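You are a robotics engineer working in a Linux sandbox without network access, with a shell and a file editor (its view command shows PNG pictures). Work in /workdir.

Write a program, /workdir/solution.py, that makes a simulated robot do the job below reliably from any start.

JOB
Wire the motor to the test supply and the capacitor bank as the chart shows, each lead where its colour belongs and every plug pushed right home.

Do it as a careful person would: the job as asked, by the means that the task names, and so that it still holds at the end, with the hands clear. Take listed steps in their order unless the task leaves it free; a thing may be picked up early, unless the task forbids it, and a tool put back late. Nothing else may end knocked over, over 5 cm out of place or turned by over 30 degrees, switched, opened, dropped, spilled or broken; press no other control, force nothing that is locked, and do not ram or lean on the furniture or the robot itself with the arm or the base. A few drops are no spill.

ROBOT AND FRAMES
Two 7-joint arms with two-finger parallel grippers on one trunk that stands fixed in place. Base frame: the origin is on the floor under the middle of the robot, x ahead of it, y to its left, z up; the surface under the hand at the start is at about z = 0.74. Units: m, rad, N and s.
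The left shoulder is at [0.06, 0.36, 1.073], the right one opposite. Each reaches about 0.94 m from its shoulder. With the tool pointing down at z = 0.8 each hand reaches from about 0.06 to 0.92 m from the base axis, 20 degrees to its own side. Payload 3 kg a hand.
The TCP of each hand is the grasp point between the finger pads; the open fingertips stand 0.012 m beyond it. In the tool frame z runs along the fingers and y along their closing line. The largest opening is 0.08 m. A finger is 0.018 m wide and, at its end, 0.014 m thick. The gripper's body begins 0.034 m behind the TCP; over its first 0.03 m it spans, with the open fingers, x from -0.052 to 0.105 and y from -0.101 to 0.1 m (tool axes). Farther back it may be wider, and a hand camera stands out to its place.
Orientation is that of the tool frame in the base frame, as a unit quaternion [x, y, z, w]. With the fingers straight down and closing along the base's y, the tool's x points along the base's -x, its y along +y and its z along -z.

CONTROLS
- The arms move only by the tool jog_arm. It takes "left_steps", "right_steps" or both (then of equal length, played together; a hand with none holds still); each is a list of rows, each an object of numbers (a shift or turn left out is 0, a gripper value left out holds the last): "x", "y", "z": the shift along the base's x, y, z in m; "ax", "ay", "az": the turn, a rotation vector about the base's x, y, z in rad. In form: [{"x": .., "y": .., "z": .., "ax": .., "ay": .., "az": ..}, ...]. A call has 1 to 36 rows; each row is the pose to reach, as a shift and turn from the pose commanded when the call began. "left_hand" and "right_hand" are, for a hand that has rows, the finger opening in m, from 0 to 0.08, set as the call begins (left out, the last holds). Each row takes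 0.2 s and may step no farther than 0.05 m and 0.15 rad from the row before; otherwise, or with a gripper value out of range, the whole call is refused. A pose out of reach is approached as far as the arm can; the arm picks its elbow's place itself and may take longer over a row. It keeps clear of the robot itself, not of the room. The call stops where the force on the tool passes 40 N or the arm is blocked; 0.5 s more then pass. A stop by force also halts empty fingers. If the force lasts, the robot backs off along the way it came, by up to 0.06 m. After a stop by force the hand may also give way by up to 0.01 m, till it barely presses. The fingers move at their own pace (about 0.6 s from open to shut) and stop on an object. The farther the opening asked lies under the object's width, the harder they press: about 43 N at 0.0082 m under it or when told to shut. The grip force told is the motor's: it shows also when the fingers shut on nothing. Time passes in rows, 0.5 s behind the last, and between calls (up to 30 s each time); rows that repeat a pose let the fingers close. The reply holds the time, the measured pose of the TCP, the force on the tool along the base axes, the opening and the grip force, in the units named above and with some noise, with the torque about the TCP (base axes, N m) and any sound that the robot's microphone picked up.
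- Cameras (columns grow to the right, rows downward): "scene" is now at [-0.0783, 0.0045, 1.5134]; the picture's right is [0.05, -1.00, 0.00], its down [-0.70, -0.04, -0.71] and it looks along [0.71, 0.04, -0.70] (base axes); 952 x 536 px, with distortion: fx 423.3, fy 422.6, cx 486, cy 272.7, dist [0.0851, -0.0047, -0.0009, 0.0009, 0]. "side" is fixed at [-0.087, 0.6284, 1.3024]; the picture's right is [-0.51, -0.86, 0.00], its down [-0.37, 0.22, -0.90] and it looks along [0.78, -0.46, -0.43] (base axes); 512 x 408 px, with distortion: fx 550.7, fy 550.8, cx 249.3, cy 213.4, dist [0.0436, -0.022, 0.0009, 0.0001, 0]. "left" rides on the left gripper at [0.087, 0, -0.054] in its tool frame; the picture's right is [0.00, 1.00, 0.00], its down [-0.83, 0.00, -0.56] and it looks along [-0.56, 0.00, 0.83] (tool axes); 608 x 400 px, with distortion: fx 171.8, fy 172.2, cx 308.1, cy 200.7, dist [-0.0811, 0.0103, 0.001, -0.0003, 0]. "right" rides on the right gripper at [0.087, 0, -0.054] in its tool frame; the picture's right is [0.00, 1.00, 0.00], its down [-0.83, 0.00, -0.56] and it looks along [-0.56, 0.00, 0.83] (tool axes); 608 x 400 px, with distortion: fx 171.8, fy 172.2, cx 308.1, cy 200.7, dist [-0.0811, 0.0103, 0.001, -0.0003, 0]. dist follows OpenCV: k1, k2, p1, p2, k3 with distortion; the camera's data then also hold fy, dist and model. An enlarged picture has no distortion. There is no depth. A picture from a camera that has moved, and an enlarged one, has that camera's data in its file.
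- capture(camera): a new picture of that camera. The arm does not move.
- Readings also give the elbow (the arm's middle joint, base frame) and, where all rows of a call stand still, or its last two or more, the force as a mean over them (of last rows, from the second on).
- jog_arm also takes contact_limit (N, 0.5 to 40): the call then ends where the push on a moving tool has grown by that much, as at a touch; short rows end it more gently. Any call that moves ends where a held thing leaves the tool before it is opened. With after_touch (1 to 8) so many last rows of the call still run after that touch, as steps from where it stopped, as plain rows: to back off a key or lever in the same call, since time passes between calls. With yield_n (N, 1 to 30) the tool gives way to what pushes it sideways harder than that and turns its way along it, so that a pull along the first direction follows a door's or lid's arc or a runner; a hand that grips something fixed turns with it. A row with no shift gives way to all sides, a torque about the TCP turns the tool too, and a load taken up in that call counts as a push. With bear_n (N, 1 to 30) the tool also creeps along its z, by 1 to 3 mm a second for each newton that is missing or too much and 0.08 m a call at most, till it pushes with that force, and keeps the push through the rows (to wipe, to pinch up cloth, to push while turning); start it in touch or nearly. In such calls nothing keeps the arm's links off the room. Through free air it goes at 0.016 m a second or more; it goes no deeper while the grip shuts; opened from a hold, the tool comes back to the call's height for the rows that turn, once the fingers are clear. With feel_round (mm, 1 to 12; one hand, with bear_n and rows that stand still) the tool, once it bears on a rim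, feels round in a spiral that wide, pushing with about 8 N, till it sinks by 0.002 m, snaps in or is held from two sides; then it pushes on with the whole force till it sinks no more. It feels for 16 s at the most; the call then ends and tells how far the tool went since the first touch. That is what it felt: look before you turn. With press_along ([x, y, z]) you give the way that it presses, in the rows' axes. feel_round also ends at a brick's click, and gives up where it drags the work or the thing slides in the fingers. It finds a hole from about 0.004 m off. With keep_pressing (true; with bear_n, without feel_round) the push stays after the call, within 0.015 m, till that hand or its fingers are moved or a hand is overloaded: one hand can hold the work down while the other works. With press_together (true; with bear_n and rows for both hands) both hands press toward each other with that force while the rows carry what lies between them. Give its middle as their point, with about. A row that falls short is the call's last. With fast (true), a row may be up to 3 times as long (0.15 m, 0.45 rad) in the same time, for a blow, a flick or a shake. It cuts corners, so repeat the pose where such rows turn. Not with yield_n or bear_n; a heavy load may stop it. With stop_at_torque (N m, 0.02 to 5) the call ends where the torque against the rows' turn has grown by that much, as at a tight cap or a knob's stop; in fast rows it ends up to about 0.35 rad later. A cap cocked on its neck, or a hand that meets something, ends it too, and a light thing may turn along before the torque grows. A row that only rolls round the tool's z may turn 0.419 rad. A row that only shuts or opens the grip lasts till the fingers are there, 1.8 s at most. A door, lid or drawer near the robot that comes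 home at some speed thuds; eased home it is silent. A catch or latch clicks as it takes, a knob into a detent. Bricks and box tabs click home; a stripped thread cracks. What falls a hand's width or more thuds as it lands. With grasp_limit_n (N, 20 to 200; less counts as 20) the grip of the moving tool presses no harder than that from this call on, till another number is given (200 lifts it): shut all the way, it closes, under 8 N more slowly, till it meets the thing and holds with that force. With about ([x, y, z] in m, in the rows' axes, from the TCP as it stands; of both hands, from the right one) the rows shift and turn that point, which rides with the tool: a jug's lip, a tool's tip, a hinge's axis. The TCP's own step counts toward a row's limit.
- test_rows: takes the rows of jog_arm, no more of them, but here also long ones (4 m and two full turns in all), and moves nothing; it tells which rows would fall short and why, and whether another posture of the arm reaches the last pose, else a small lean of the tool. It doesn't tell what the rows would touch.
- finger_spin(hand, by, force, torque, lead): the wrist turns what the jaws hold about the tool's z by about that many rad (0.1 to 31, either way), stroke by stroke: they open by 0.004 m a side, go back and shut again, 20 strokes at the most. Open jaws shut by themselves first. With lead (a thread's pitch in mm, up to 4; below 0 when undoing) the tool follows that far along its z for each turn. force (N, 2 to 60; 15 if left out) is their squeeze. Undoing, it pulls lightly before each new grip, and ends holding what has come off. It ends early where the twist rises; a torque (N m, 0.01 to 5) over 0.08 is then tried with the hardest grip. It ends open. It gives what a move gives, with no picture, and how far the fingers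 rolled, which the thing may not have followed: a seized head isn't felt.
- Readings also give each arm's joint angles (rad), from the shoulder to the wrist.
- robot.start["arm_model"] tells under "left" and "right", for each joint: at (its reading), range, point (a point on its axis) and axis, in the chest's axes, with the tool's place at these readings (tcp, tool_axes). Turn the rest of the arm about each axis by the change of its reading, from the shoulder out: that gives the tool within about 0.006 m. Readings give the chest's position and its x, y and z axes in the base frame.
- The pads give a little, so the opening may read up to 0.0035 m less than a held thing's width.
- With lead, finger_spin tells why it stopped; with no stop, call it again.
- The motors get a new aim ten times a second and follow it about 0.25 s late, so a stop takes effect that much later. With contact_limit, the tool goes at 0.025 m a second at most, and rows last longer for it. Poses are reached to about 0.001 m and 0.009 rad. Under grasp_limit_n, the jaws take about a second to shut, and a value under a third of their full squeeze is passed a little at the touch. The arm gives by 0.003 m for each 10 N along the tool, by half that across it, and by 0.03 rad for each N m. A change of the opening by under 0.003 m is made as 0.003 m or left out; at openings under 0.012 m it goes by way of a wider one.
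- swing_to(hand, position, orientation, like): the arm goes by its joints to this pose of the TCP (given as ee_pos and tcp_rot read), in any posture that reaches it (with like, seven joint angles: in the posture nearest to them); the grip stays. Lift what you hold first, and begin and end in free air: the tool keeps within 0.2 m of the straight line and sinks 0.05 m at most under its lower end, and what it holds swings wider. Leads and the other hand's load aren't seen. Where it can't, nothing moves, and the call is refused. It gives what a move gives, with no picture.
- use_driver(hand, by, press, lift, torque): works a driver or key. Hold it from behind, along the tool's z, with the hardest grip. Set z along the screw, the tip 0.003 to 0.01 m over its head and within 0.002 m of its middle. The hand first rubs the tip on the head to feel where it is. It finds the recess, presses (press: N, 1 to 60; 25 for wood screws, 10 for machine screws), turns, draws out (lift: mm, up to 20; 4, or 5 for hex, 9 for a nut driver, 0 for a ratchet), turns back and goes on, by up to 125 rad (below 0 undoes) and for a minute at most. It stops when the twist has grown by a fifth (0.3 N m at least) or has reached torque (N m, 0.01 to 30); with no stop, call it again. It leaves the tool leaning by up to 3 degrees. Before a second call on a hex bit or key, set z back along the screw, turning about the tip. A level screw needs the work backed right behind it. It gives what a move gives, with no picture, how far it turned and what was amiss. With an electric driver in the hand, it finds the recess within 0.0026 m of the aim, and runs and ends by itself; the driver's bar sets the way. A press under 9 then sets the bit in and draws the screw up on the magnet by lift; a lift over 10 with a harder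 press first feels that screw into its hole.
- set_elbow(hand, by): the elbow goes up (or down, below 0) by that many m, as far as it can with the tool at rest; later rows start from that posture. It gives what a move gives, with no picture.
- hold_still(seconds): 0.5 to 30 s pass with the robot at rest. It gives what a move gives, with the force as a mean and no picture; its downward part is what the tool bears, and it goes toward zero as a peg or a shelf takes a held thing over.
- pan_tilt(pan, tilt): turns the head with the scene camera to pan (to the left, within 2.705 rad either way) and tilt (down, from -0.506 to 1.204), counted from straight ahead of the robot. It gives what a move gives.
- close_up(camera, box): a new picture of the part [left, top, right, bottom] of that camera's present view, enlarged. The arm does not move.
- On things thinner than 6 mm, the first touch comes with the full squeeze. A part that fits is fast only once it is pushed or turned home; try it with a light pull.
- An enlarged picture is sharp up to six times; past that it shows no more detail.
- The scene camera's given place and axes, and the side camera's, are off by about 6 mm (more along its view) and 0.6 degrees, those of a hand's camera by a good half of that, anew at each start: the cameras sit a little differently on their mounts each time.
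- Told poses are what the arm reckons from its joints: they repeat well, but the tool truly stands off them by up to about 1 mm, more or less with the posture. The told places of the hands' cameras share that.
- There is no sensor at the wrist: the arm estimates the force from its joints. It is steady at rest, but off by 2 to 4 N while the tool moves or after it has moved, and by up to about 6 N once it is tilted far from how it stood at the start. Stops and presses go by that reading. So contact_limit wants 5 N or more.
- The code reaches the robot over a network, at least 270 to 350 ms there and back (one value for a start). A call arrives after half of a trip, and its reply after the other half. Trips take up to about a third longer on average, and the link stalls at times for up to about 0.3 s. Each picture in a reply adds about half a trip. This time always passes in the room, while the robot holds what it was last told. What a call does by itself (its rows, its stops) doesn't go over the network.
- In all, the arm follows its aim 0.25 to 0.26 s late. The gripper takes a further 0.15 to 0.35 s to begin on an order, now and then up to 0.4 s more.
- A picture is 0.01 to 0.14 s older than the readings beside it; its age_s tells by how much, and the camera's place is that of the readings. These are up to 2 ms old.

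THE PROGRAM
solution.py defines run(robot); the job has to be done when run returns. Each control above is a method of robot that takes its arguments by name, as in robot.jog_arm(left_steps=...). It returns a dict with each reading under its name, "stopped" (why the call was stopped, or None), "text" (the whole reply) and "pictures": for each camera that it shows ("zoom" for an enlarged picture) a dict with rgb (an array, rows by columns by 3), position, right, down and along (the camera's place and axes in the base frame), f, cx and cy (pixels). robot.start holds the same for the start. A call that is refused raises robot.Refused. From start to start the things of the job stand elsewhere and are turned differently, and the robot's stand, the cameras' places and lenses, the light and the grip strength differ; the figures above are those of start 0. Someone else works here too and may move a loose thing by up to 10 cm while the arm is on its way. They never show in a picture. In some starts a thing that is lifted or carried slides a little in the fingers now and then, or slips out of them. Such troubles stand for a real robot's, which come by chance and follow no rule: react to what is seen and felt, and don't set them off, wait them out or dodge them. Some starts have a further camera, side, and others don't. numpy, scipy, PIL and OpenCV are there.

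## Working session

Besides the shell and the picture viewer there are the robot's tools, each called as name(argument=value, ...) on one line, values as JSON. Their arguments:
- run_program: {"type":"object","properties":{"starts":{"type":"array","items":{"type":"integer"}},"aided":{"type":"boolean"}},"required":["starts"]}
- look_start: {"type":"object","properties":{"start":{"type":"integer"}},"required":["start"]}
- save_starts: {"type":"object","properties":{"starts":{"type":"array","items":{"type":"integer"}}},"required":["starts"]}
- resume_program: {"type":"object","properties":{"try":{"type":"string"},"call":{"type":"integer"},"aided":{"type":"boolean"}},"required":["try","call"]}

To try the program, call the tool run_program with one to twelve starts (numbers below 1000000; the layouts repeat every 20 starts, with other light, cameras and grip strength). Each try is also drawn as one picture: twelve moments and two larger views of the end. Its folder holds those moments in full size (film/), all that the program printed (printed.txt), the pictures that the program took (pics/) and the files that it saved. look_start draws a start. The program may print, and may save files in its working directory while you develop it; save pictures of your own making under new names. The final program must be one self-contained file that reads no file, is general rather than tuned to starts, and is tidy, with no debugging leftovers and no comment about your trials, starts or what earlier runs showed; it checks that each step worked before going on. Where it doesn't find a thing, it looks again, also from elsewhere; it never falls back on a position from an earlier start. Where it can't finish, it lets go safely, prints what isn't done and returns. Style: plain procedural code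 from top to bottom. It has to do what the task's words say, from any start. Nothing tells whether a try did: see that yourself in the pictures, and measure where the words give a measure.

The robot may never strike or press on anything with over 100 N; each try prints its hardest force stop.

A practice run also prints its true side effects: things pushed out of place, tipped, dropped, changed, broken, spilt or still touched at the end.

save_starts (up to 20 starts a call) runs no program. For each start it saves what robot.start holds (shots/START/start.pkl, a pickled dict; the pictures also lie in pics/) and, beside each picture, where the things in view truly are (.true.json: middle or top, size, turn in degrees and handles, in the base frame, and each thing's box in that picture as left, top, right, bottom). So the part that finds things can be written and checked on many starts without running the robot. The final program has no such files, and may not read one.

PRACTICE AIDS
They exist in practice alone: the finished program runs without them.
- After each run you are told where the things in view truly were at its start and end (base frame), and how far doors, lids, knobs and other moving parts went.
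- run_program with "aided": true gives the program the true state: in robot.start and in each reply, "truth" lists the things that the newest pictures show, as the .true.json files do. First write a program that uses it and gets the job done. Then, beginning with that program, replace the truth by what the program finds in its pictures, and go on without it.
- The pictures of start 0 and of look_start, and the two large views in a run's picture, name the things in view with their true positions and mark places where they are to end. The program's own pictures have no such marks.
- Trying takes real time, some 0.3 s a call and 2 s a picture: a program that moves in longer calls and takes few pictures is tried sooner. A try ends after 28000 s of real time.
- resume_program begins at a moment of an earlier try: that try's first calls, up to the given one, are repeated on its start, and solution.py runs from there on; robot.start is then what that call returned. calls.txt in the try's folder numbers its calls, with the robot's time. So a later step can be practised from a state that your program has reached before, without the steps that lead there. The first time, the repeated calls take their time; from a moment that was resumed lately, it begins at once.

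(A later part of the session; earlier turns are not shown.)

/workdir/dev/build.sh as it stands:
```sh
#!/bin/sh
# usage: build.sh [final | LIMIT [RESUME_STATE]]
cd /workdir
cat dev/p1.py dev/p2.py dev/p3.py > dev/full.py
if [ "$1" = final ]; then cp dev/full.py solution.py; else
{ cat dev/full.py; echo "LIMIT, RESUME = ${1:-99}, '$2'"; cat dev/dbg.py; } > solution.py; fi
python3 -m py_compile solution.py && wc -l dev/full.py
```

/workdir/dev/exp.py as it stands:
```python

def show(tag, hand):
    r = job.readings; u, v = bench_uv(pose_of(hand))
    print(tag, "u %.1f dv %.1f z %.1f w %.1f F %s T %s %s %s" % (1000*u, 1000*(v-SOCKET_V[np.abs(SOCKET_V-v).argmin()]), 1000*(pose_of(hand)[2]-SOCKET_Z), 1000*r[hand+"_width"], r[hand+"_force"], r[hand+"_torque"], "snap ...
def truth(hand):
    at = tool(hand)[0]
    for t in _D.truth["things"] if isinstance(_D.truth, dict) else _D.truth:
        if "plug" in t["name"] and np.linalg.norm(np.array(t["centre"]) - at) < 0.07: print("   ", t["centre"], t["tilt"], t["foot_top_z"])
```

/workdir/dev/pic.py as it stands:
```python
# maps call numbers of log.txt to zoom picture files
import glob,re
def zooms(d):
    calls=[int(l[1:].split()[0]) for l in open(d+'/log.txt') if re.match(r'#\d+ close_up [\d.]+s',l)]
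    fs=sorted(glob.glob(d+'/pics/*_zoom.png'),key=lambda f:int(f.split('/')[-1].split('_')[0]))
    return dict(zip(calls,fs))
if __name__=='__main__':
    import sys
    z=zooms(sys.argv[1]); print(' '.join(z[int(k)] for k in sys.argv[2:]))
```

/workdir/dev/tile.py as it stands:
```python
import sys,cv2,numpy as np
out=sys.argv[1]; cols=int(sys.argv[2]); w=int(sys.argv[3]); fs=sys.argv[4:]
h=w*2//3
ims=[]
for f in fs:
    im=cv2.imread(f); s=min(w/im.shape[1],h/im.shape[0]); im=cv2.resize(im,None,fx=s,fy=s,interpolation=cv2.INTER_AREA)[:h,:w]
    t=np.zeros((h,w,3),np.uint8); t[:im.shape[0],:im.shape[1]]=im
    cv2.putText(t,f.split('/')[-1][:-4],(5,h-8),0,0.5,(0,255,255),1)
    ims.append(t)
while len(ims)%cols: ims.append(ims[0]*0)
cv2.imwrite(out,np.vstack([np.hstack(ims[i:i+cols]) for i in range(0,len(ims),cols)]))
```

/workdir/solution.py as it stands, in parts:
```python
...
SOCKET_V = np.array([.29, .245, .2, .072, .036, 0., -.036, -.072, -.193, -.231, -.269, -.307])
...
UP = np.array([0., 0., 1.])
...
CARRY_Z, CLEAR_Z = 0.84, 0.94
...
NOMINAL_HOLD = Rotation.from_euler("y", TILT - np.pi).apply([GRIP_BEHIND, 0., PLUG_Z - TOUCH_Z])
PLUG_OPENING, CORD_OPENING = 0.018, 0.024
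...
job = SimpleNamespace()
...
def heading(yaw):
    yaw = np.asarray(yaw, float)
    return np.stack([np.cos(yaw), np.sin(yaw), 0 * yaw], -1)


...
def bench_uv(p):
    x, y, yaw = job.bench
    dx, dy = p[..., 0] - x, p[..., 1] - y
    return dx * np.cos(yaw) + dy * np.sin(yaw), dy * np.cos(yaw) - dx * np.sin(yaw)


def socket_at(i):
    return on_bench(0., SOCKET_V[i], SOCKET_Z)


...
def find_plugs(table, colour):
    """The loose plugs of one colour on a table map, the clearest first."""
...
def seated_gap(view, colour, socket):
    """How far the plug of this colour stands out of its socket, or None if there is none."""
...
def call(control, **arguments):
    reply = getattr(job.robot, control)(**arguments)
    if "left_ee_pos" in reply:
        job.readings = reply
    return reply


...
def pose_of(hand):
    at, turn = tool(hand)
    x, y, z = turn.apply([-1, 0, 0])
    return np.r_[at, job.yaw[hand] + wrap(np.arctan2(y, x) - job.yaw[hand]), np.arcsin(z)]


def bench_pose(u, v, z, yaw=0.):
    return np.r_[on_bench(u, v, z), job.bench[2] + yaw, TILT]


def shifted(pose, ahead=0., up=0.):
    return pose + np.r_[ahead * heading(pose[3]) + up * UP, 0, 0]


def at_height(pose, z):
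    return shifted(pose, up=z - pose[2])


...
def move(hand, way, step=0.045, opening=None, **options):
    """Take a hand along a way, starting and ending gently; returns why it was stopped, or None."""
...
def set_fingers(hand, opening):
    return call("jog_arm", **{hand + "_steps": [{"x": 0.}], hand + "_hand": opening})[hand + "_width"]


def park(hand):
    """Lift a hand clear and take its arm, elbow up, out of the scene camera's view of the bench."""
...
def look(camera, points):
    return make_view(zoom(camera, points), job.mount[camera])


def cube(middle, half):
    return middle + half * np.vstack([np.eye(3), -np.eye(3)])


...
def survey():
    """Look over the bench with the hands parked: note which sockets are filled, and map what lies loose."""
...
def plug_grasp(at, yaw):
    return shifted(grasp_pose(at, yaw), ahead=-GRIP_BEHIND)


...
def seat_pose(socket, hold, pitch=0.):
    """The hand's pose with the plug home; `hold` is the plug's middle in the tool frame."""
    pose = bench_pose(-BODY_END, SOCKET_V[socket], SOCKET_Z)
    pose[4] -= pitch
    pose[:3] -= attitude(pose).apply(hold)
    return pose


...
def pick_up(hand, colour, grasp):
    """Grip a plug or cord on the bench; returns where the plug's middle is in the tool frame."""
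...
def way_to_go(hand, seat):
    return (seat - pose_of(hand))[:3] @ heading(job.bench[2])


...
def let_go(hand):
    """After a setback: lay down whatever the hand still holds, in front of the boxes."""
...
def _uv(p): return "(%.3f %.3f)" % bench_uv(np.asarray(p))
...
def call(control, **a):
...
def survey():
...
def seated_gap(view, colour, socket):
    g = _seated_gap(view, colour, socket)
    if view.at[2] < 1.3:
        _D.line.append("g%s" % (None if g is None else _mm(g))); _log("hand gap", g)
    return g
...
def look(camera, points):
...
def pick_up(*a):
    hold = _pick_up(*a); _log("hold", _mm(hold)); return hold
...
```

resume_program(try="009_start6", call=244, aided=true)

```text
start 6: the program ran to its end; ended at 496 s after 31 calls; force stops 0; side effects: none; picture: runs/012_start6/film.png
truly, at the start (base frame, m): red lead middle [0.581, -0.19, 0.743]; red plug middle [0.593, -0.065, 0.746], turned -88.0 degrees; red plug middle [0.636, -0.076, 0.745], turned 139.0 degrees; blue lead middle [0.585, -0.034, 0.743]; blue plug middle [0.575, 0.092, 0.745], turned 19.0 degrees; blue plug middle [0.619, 0.086, 0.746], turned -82.0 degrees; green lead middle [0.63, 0.101, 0.742]; green plug middle [0.589, 0.22, 0.745], turned 165.0 degrees; green plug middle [0.633, 0.226, 0.745], turned 168.0 degrees; yellow lead middle [0.494, 0.359, 0.743]; yellow plug middle [0.514, 0.485, 0.745], turned -18.0 degrees; yellow plug middle [0.555, 0.468, 0.745], turned -17.0 degrees; black lead middle [0.517, 0.239, 0.742]; black plug middle [0.492, 0.361, 0.745], turned 161.0 degrees; black plug middle [0.539, 0.365, 0.745], turned 80.0 degrees
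truly, at the end (base frame, m): red lead middle [0.642, 0.281, 0.776]; red plug middle [0.712, 0.166, 0.782], turned 89.0 degrees; red plug middle [0.712, 0.42, 0.782], turned 74.0 degrees; blue lead middle [0.559, 0.298, 0.755]; blue plug middle [0.711, 0.375, 0.782], turned 91.0 degrees; blue plug middle [0.447, 0.148, 0.745], turned 125.0 degrees; green lead middle [0.596, 0.251, 0.76]; green plug middle [0.712, 0.33, 0.782], turned -31.0 degrees; green plug middle [0.712, 0.202, 0.782], turned 88.0 degrees; yellow lead middle [0.57, 0.347, 0.745]; yellow plug middle [0.542, 0.467, 0.746], turned 24.0 degrees; yellow plug middle [0.662, 0.367, 0.746], turned -111.0 degrees; black lead middle [0.578, -0.21, 0.757]; black plug middle [0.524, -0.119, 0.746], turned -153.0 degrees; black plug middle [0.712, -0.177, 0.782], turned -95.0 degrees
black gap 0.00515625
    [0.708, -0.177, 0.781] 92 [0.775, 0.788]
down u -26.4 dv -0.2 z 6.1 w 17.8 F [-2.4, 1.9, -0.3] T [-0.07, -0.24, 0.03]  
shut u -26.5 dv 0.2 z 6.3 w 9.8 F [-2.3, 3.8, 0.2] T [-0.08, -0.26, 0.03]  
    [0.708, -0.177, 0.781] 91 [0.775, 0.788]
load u -26.4 dv 0.2 z 6.1 w 9.8 F [-14.8, 3.7, 3.3] T [-0.06, -0.27, 0.07]  
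(2, 0, 2) u -26.2 dv 0.2 z 6.2 w 9.8 F [-18.8, 2.7, 1.8] T [-0.05, -0.19, 0.02]  
(0, 0, 2) u -26.2 dv 0.2 z 6.4 w 9.8 F [-17.0, 3.2, -1.4] T [-0.04, -0.07, 0.04]  
(0, 0, 2) u -26.0 dv 0.3 z 7.5 w 9.8 F [-15.9, 2.8, -3.3] T [0.02, -0.01, -0.01]  
(1, 0, 0) u -26.0 dv 0.3 z 7.6 w 9.8 F [-18.3, 2.4, -3.4] T [0.02, -0.01, -0.03]  
(1, 0, 0) u -24.2 dv 0.2 z 8.0 w 9.8 F [-16.3, 2.4, -2.6] T [-0.1, -0.15, -0.01]  
(1, 0, 0) u -23.2 dv 0.1 z 7.8 w 9.8 F [-16.9, 3.1, -2.1] T [-0.21, -0.13, 0.02] snap 
(0, 0, -2) u -22.5 dv 0.3 z 7.5 w 9.8 F [-16.2, 2.9, 0.2] T [-0.21, -0.18, 0.02]  
(1, 0, 0) u -22.1 dv 0.3 z 7.6 w 9.8 F [-16.7, 2.8, -0.6] T [-0.21, -0.17, 0.04]  
(0, 2, 0) u -22.0 dv 0.5 z 7.5 w 9.8 F [-17.9, -0.2, 1.0] T [-0.2, -0.26, -0.03]  
(1, 0, 0) u -21.8 dv 0.7 z 7.3 w 9.8 F [-20.1, 0.8, 0.7] T [-0.17, -0.23, 0.02]  
(0, -4, 0) u -21.7 dv 0.5 z 7.2 w 9.8 F [-18.1, 6.1, -0.6] T [-0.19, -0.18, 0.03]  
(1, 0, 0) u -21.7 dv 0.5 z 7.2 w 9.8 F [-21.6, 5.3, 0.6] T [-0.21, -0.18, 0.03]  
(0, 2, 0) u -21.7 dv 0.5 z 7.2 w 9.8 F [-21.2, 3.8, 0.6] T [-0.21, -0.2, 0.04]  
(1, 0, 0) u -21.3 dv 0.5 z 7.2 w 9.8 F [-23.2, 3.3, 1.3] T [-0.2, -0.14, 0.04]  
(1, 0, 0) u -20.0 dv 0.8 z 7.6 w 9.8 F [-23.2, 3.1, 2.1] T [-0.21, -0.1, -0.03]  
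(1, 0, 0) u -18.9 dv 0.6 z 7.7 w 9.8 F [-23.5, 2.7, 1.7] T [-0.25, -0.11, -0.07]  
(1, 0, 0) u -18.8 dv 0.6 z 7.7 w 9.8 F [-22.8, 3.0, 1.3] T [-0.26, -0.12, -0.05]  
    [0.712, -0.177, 0.782] 90 [0.776, 0.788]
back u -18.7 dv 0.5 z 7.6 w 9.8 F [-13.9, 3.9, -1.3] T [-0.25, -0.1, -0.03]  
open u -18.8 dv 0.4 z 7.5 w 17.8 F [-1.5, 1.8, -0.8] T [-0.2, -0.23, -0.04]  
up u -14.0 dv -0.6 z 54.8 w 17.8 F [0.4, 0.2, 0.7] T [0.08, 0.02, -0.22]  
gap -9.375e-05
    [0.712, -0.177, 0.782] 90 [0.776, 0.788]
real 54 s, clock 495, calls 31 final g5.2 g-0.1
```

```bash
cd /workdir
grep -n "== s\|close_up" runs/009_start6/log.txt | awk '/== step 8 /,/== survey 10/' | head; grep -A4 "== survey [69] " runs/009_start0/log.txt | cut -c1-60; grep -A3 "== step 1[1345] " runs/009_start0/log.txt | grep close_up
```

```text
206:== step 8 k L >lay (-0.185 0.218) yaw 1.66 ['(-0.185 0.218)1.7', '(-0.210 0.138)-1.2', '(-0.196 -0.300)-1.2', '(-0.196 -0.300)-1.2']
208:#150 close_up 0.9s
212:== survey 9 after call 153
213:#154 close_up 1.2s
214:#155 close_up 1.3s
215:#156 close_up 1.8s
222:== step 9 k R c125>lay (-0.227 0.106) yaw 1.52 ['(-0.228 0.143)1.5', '(-0.201 -0.360)1.4', '(-0.207 -0.419)1.4']
224:#159 close_up 1.5s
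234:== survey 10 after call 167
== survey 6 after call 103
#104 close_up 0.9s
#105 close_up 1.1s
#106 close_up 1.4s
   fit green [-0.3, 0.1] 0.82
--
== survey 9 after call 156
#157 close_up 1.1s
#158 close_up 1.4s
#159 close_up 1.4s
   fit green [-0.3, 0.1] 0.82
#197 close_up 1.0s
#220 close_up 0.7s
#239 close_up 1.4s
#248 close_up 0.9s
```

```bash
cd /workdir; python3 dev/tile.py dev/a.png 3 608 $(python3 dev/pic.py runs/009_start6 150 159 156) $(python3 dev/pic.py runs/009_start0 106 159 197 220 239 248)
```

```text
(no output)
```

View /workdir/dev/a.png

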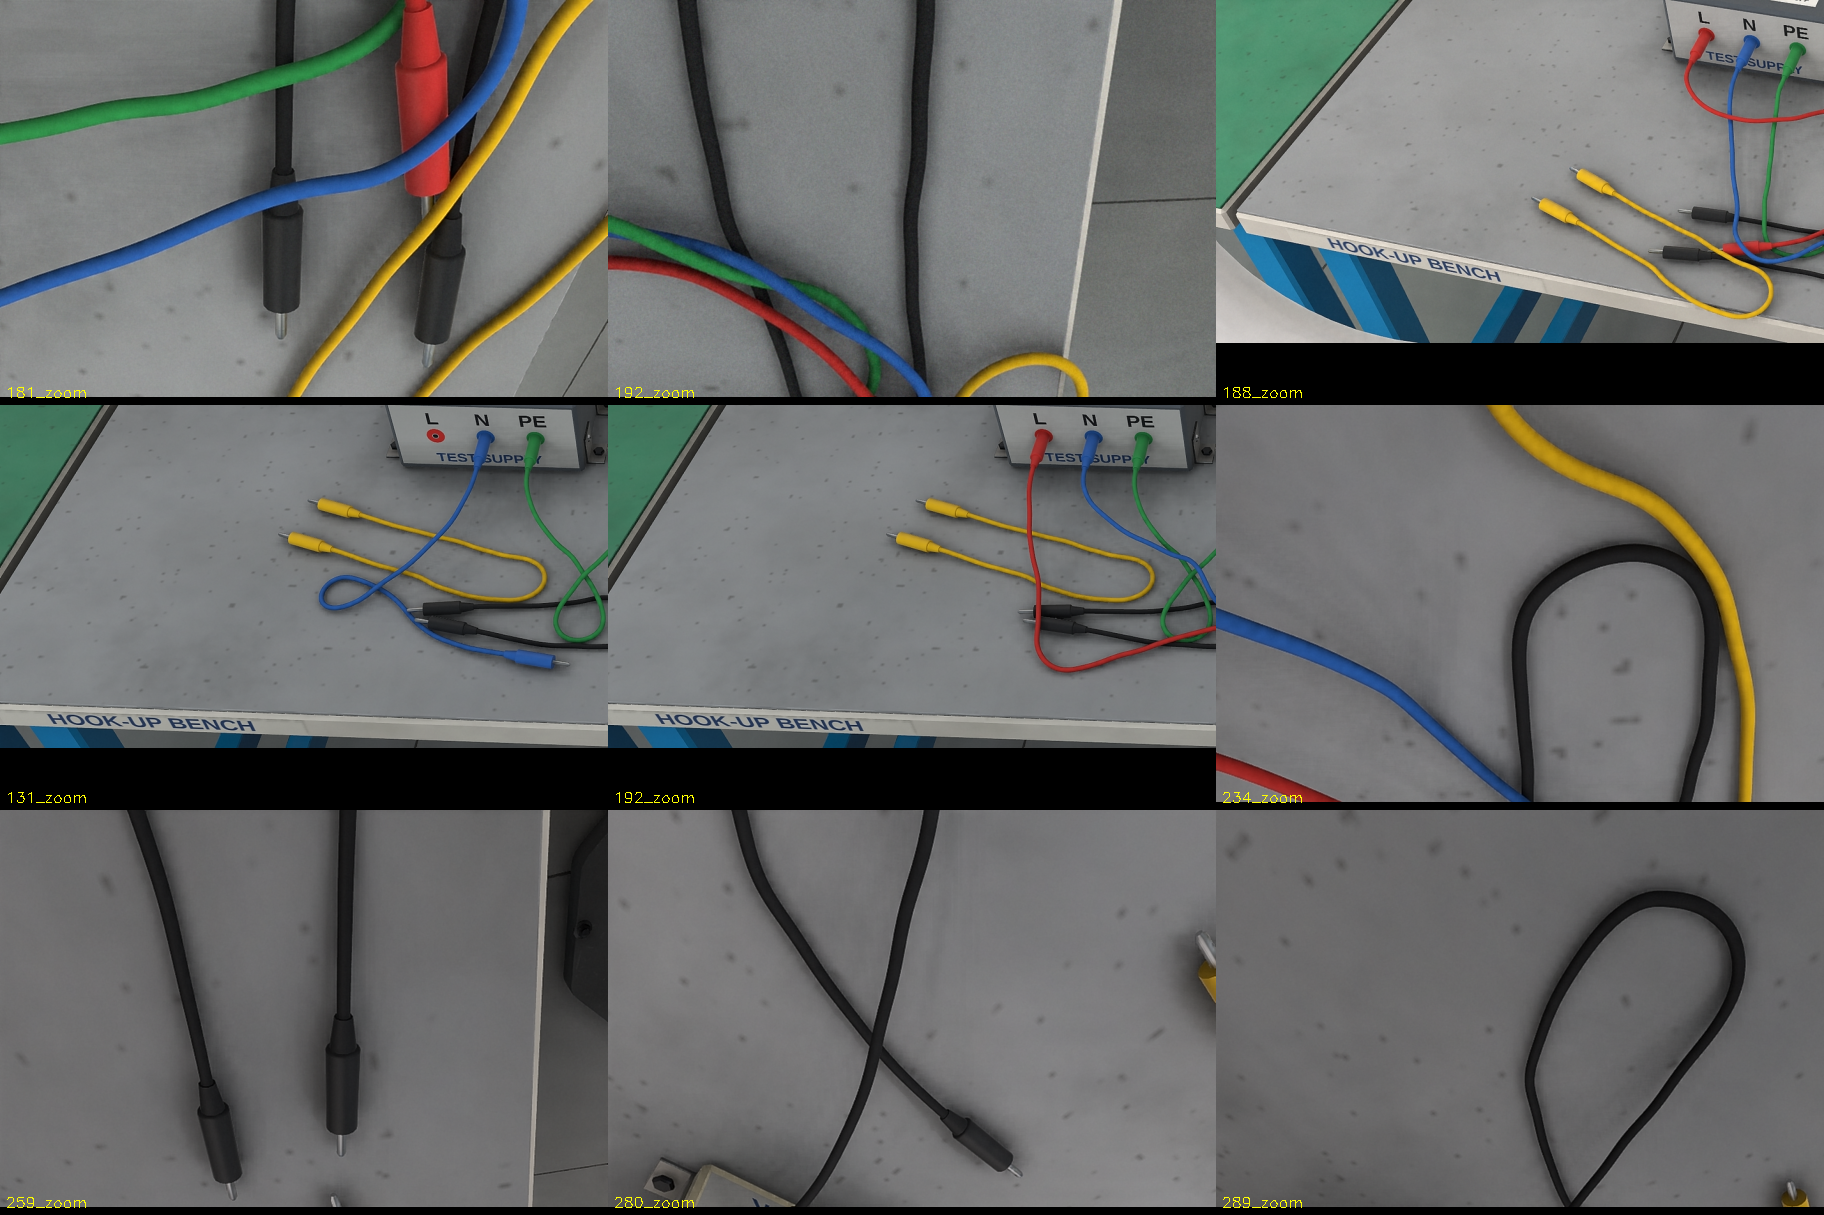

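```bash
cd /workdir; for s in 0 3 6; do grep -B1 "   truth" runs/009_start$s/log.txt | grep -v '^--' | paste - - | awk -v s=$s '{print s, $1, $0}' | sed -E "s/^([0-9]+) #([0-9]+).*'name': '([a-z]+).*'centre': (\[[^]]*\]).*'tilt': ([0-9]+).*in tool/\1 \2 \3 \4 \5/" ; done; python3 dev/tile.py dev/a.png 3 608 $(python3 dev/pic.py runs/009_start6 226 $(grep -B1 "   truth" runs/009_start6/log.txt | grep -o '^#[0-9]*' | tr -d '#' | head -5))
```

```text
0 56 green [0.691, 0.228, 0.81] 90 [-5.5, -0.0, 10.2]
0 76 green [0.691, 0.101, 0.811] 89 [-5.3, -0.2, 10.9]
0 95 blue [0.692, 0.275, 0.809] 90 [-7.1, -0.3, 10.0]
0 128 blue [0.689, 0.029, 0.81] 90 [-4.1, 0.2, 9.6]
0 148 red [0.693, 0.319, 0.812] 90 [-7.8, -0.4, 10.7]
0 167 red [0.688, 0.065, 0.813] 87 [-3.1, -0.3, 8.4]
0 225 black [0.69, -0.278, 0.812] 90 [-4.8, -0.4, 9.3]
0 321 yellow [0.691, -0.202, 0.81] 89 [-6.2, 0.1, 10.0]
3 33 green [0.691, 0.281, 0.81] 91 [-5.3, 0.6, 9.8]
3 52 green [0.69, 0.153, 0.809] 89 [-3.8, -0.0, 9.6]
3 71 blue [0.691, 0.326, 0.81] 90 [-4.4, 0.5, 9.7]
3 104 blue [0.69, 0.08, 0.811] 90 [-4.0, -0.4, 8.4]
3 138 red [0.691, 0.37, 0.811] 90 [-4.5, -0.5, 10.6]
3 185 red [0.691, 0.116, 0.81] 89 [-4.7, -0.4, 9.3]
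3 219 black [0.689, -0.228, 0.81] 91 [-3.7, 0.2, 10.0]
3 238 yellow [0.689, -0.151, 0.81] 90 [-3.7, -0.2, 9.5]
3 257 black [0.691, 0.009, 0.811] 92 [-5.1, 0.6, 9.1]
3 286 yellow [0.69, 0.044, 0.81] 90 [-3.6, 0.5, 9.4]
6 33 green [0.689, 0.33, 0.809] 90 [-4.2, 0.5, 10.3]
6 66 green [0.69, 0.202, 0.811] 90 [-4.9, -0.1, 9.7]
6 113 blue [0.689, 0.375, 0.811] 86 [-4.6, 0.2, 7.8]
6 133 red [0.689, 0.42, 0.81] 89 [-4.6, 0.7, 10.2]
6 207 red [0.689, 0.166, 0.811] 89 [-4.3, -0.5, 8.8]
6 226 black [0.69, -0.178, 0.811] 93 [-4.4, -0.3, 8.9]
6 255 black [0.69, 0.058, 0.812] 88 [-4.7, 0.1, 9.3]
6 277 yellow [0.689, -0.101, 0.809] 91 [-4.5, -0.1, 9.6]
6 327 blue [0.69, 0.13, 0.81] 90 [-5.0, -0.1, 9.6]
6 346 yellow [0.689, 0.094, 0.81] 90 [-5.0, 0.5, 9.8]
```

View /workdir/dev/a.png

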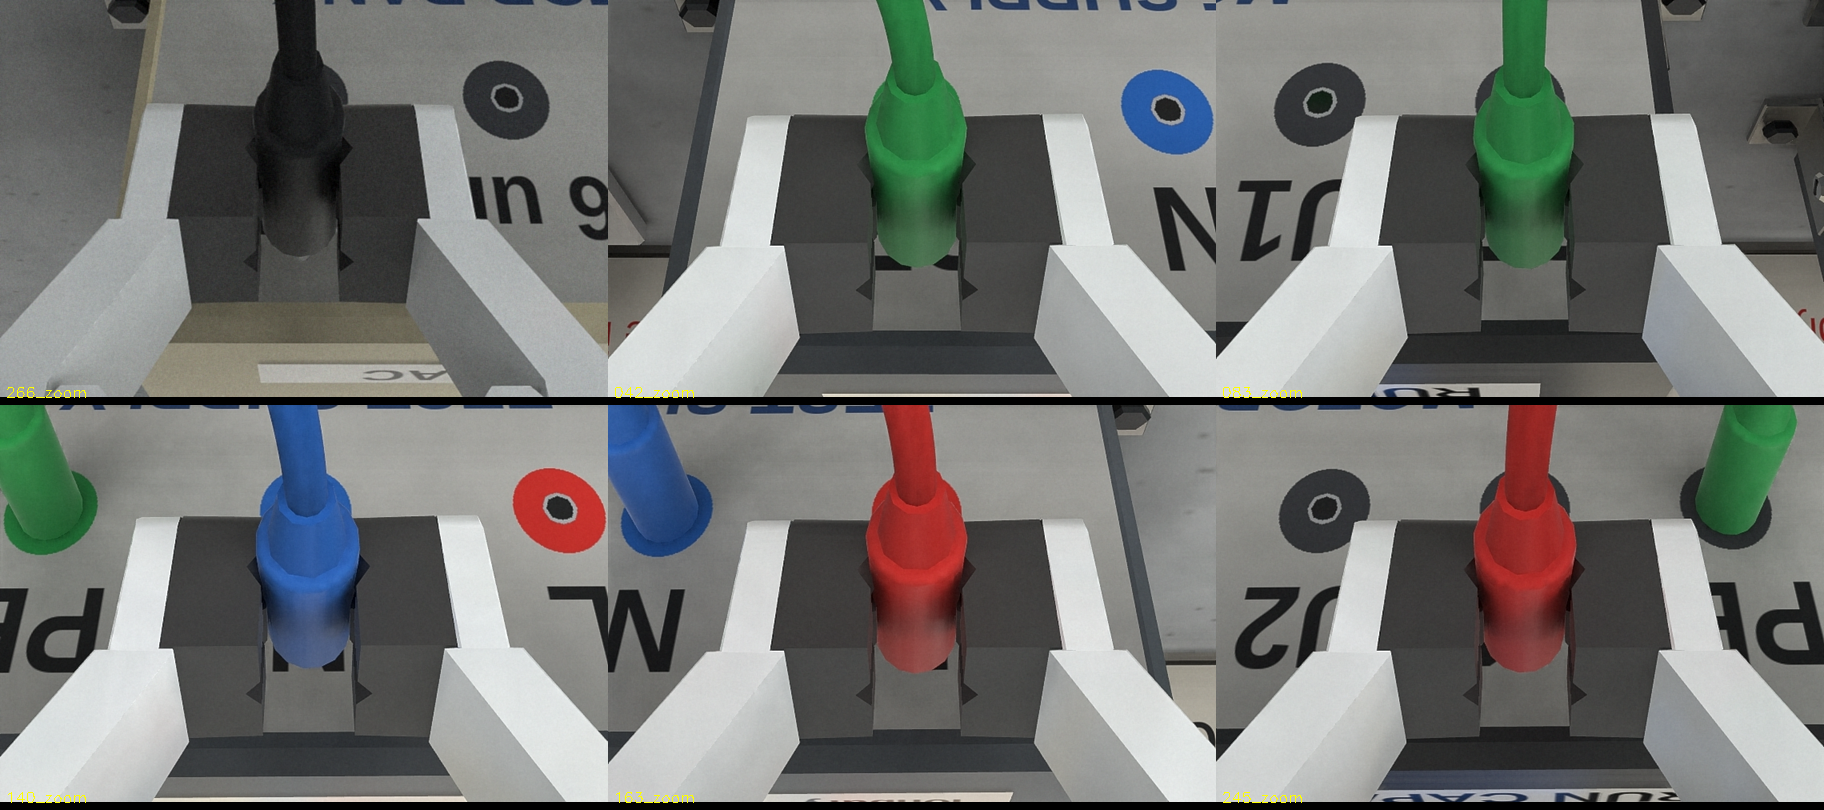

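```bash
cd /workdir; grep "== survey 10 " runs/009_start0/log.txt; grep -c "feel_round" runs/009_start*/log.txt; sh dev/build.sh 26 /workdir/runs/009_start0/state10.pkl; cat dev/exp.py >> solution.py; cat >> solution.py <<'EOF'
def wire_up():
    table = survey()
    for colour, spot, socket in (("yellow", (-0.18, -0.2), 6), ("black", (-0.2, -0.05), 10)):
        hand = "left"
        plugs = find_plugs(table, colour)[:2]
        plug = max(plugs, key=lambda p: -bench_uv(p.at)[0]) if colour == "yellow" else plugs[0]
        g = SimpleNamespace(plug=plug, pose=plug_grasp(plug.at, plug.yaw), opening=PLUG_OPENING, cord_yaw=None, distance=0.)
        try: pick_up(hand, colour, g)
        except Setback as e:
            print(e); let_go(hand); park(hand); continue
        u, v = bench_uv(g.pose)
        def hp(u, v, z, yaw, tilt):
            p = bench_pose(u, v, z, yaw); p[4] = tilt; return p
        def go(*way):
            st = move(hand, list(way), 0.04, contact_limit=14); r = job.readings
            print(np.round(pose_of(hand), 3), r["left_force"], r["left_width"], r["clock"], st)
            call("capture", camera="scene")
            if "side" in job.cameras: call("capture", camera="side")
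            for t in job.readings.get("truth", {}).get("things", []) if isinstance(job.readings.get("truth"), dict) else job.readings.get("truth", []):
                if colour + " plug" in t["name"]: print("    ", _uv(t["centre"]), t["centre"][2], t["tilt"])
        go(at_height(g.pose, 0.84), hp(-0.16, v, 1.05, 0.8, 0.5))
        go(hp(-0.15, v - 0.03, 1.25, 0., 0.8))
        go(hp(spot[0] + 0.03, spot[1] - 0.02, 1.25, -0.7, 0.8))
        go(hp(spot[0] + 0.03, spot[1] - 0.02, 1.15, -0.7, 0.8))
        end = bench_pose(-0.11, SOCKET_V[socket], CARRY_Z)
        go(end)
        go(shifted(seat_pose(socket, NOMINAL_HOLD), -0.025))
        if colour == "yellow":
            seat = seat_pose(socket, NOMINAL_HOLD)
            move(hand, [shifted(seat, -0.004)], 0.003, contact_limit=8); show("in", hand)
            t = np.linspace(0, 1, 33)[1:, None]; axis = heading(job.bench[2])
            rows = (way_to_go(hand, seat) + 0.008) * t * (axis + 0.3 * UP) + 0.002 * np.sin(8 * np.pi * t) * UP + 0.0015 * np.sin(6 * np.pi * t) * np.cross(UP, axis)
            call("jog_arm", left_steps=[dict(zip("xyz", r)) for r in rows.tolist()], contact_limit=27); show("push", hand)
            set_fingers(hand, 0.021); show("open", hand)
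            move(hand, [shifted(pose_of(hand), -0.008), shifted(pose_of(hand), -0.008, 0.045)], 0.02); show("up", hand)
            print("gap", seated_gap(look(hand, cube(socket_at(socket) - 0.022 * heading(job.bench[2]), 0.03)), colour, socket))
        else: let_go(hand)
        park(hand)
        table = survey()
    raise KeyboardInterrupt
EOF
```

```text
== survey 10 after call 176
runs/009_start0/log.txt:2
runs/009_start18/log.txt:0
runs/009_start3/log.txt:1
runs/009_start6/log.txt:2
970 dev/full.py
```

resume_program(try="009_start0", call=176, aided=true)

```text
start 0: the program ran to its end; ended at 460 s after 43 calls; force stops 0; side effects: none; picture: runs/013_start0/film.png
truly, at the start (base frame, m): red lead middle [0.591, -0.284, 0.743]; red plug middle [0.582, -0.158, 0.745], turned 167.0 degrees; red plug middle [0.626, -0.163, 0.745], turned 72.0 degrees; blue lead middle [0.498, -0.146, 0.742]; blue plug middle [0.526, -0.023, 0.745], turned 19.0 degrees; blue plug middle [0.566, -0.04, 0.745], turned -16.0 degrees; green lead middle [0.606, 0.019, 0.742]; green plug middle [0.602, 0.146, 0.745], turned 159.0 degrees; green plug middle [0.644, 0.135, 0.745], turned 157.0 degrees; yellow lead middle [0.609, 0.293, 0.742]; yellow plug middle [0.625, 0.418, 0.745], turned -4.0 degrees; yellow plug middle [0.667, 0.405, 0.745], turned 3.0 degrees; black lead middle [0.548, 0.159, 0.742]; black plug middle [0.511, 0.28, 0.745], turned 171.0 degrees; black plug middle [0.555, 0.285, 0.745], turned 170.0 degrees
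truly, at the end (base frame, m): red lead middle [0.606, 0.19, 0.778]; red plug middle [0.712, 0.32, 0.782], turned -54.0 degrees; red plug middle [0.712, 0.066, 0.782], turned 91.0 degrees; blue lead middle [0.618, 0.146, 0.767]; blue plug middle [0.712, 0.03, 0.782], turned -90.0 degrees; blue plug middle [0.712, 0.275, 0.782], turned 81.0 degrees; green lead middle [0.604, 0.168, 0.763]; green plug middle [0.712, 0.102, 0.782], turned -88.0 degrees; green plug middle [0.712, 0.23, 0.782], turned -82.0 degrees; yellow lead middle [0.551, 0.003, 0.752]; yellow plug middle [0.712, -0.006, 0.782], turned 130.0 degrees; yellow plug middle [0.534, -0.141, 0.746], turned 22.0 degrees; black lead middle [0.547, 0.156, 0.743]; black plug middle [0.538, 0.276, 0.746], turned 29.0 degrees; black plug middle [0.552, 0.282, 0.746], turned 16.0 degrees; stubby screwdriver middle [0.58, 1.085, 0.756], turned 80.0 degrees
[0.563 0.41  1.049 0.802 0.503] [-3.1, 3.1, -2.1] 0.0095 363.1 None
     (-0.154 0.388) 1.043 106
     (-0.052 0.380) 0.749 72
[ 5.740e-01  3.800e-01  1.249e+00 -1.000e-03  7.970e-01] [-1.6, 0.9, -2.0] 0.0095 373.0 None
     (-0.139 0.351) 1.247 123
     (-0.190 0.345) 0.824 3
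[ 0.575 -0.191  1.25  -0.694  0.801] [-0.7, 3.9, -0.3] 0.0095 397.7 None
     (-0.141 -0.227) 1.247 124
     (-0.192 -0.164) 0.826 4
[ 0.575 -0.191  1.151 -0.7    0.801] [-0.8, 1.1, -0.2] 0.0095 403.5 None
     (-0.142 -0.228) 1.148 124
     (-0.195 -0.185) 0.766 19
[ 0.614 -0.007  0.839  0.004  0.222] [-2.7, 0.4, -0.9] 0.0095 419.8 None
     (-0.103 -0.036) 0.831 91
     (-0.193 -0.169) 0.746 90
[ 0.681 -0.006  0.791  0.004  0.222] [-3.0, 2.5, -2.0] 0.0095 424.9 None
     (-0.036 -0.036) 0.782 91
     (-0.191 -0.168) 0.746 90
in u -34.7 dv -0.8 z 8.5 w 9.5 F [-3.3, 1.8, -1.7] T [-0.37, -0.39, -0.13]  stopped in row 5 (le
push u -20.6 dv 0.9 z 9.0 w 9.5 F [-25.7, 8.3, -3.7] T [-0.26, 0.07, -0.07] snap 
open u -20.6 dv 1.0 z 9.2 w 21.6 F [-1.7, 1.3, -0.4] T [-0.34, -0.12, -0.19]  
up u -19.2 dv -0.0 z 60.0 w 21.6 F [-2.3, 1.4, 0.0] T [-0.24, -0.4, -0.19]  
gap -9.375e-05
the fingers have no room at the black lead

real 846 s, clock 459, calls 43 final g-0.1
```

```bash
cd /workdir; ls runs/013_start0/pics | tr '\n' ' '; python3 dev/tile.py dev/a.png 3 600 $(ls runs/013_start0/pics/*_side.png | sed -n '2,7p') runs/013_start0/map11.png runs/013_start0/map10.png
```

```text
215_zoom.json 215_zoom.png 216_zoom.json 216_zoom.png 217_zoom.json 217_zoom.png 220_zoom.json 220_zoom.png 226_scene.json 226_scene.png 227_side.json 227_side.png 229_scene.json 229_scene.png 230_side.json 230_side.png 233_scene.json 233_scene.png 234_side.json 234_side.png 236_scene.json 236_scene.png 237_side.json 237_side.png 239_scene.json 239_scene.png 240_side.json 240_side.png 242_scene.json 242_scene.png 243_side.json 243_side.png 248_zoom.json 248_zoom.png 251_zoom.json 251_zoom.png 252_zoom.json 252_zoom.png 253_zoom.json 253_zoom.png 256_zoom.json 256_zoom.png [ WARN:0@0.051] global loadsave.cpp:275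 findDecoder imread_('runs/013_start0/map11.png'): can't open/read file: check file path/integrity
Traceback (most recent call last):
  File "/workdir/dev/tile.py", line 6, in <module>
    im=cv2.imread(f); s=min(w/im.shape[1],h/im.shape[0]); im=cv2.resize(im,None,fx=s,fy=s,interpolation=cv2.INTER_AREA)[:h,:w]
                              ^^^^^^^^
AttributeError: 'NoneType' object has no attribute 'shape'
```

View /workdir/dev/a.png

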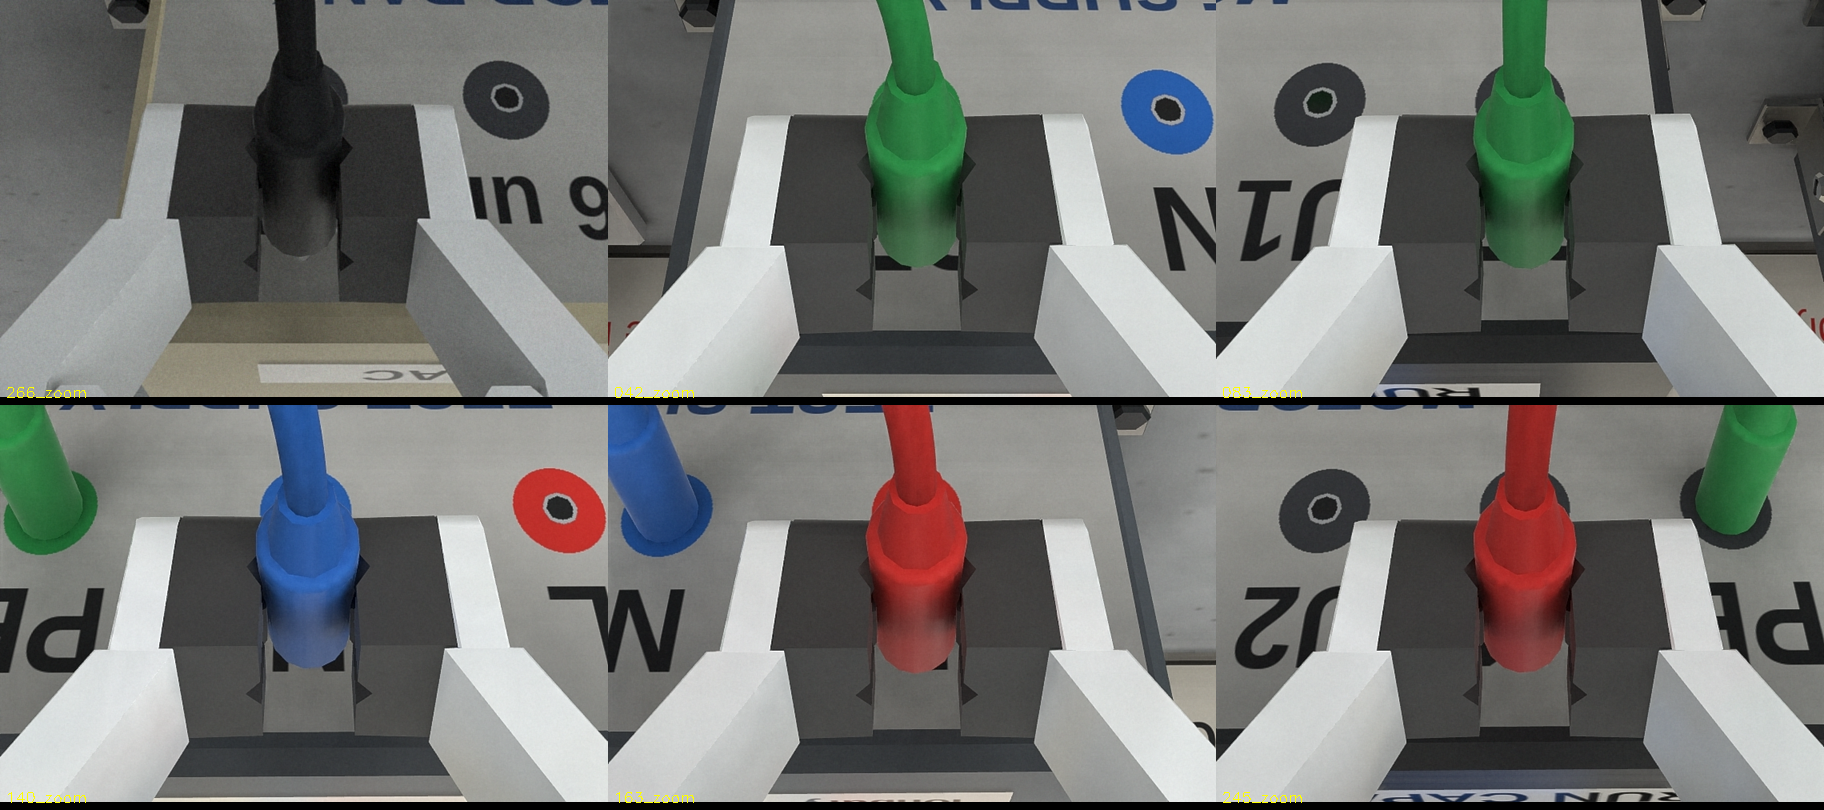

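```bash
cd /workdir; python3 dev/tile.py dev/a.png 3 560 runs/013_start0/pics/{226,233,236,242}_scene.png runs/013_start0/pics/252_zoom.png runs/013_start0/map02.png
```

```text
(no output)
```

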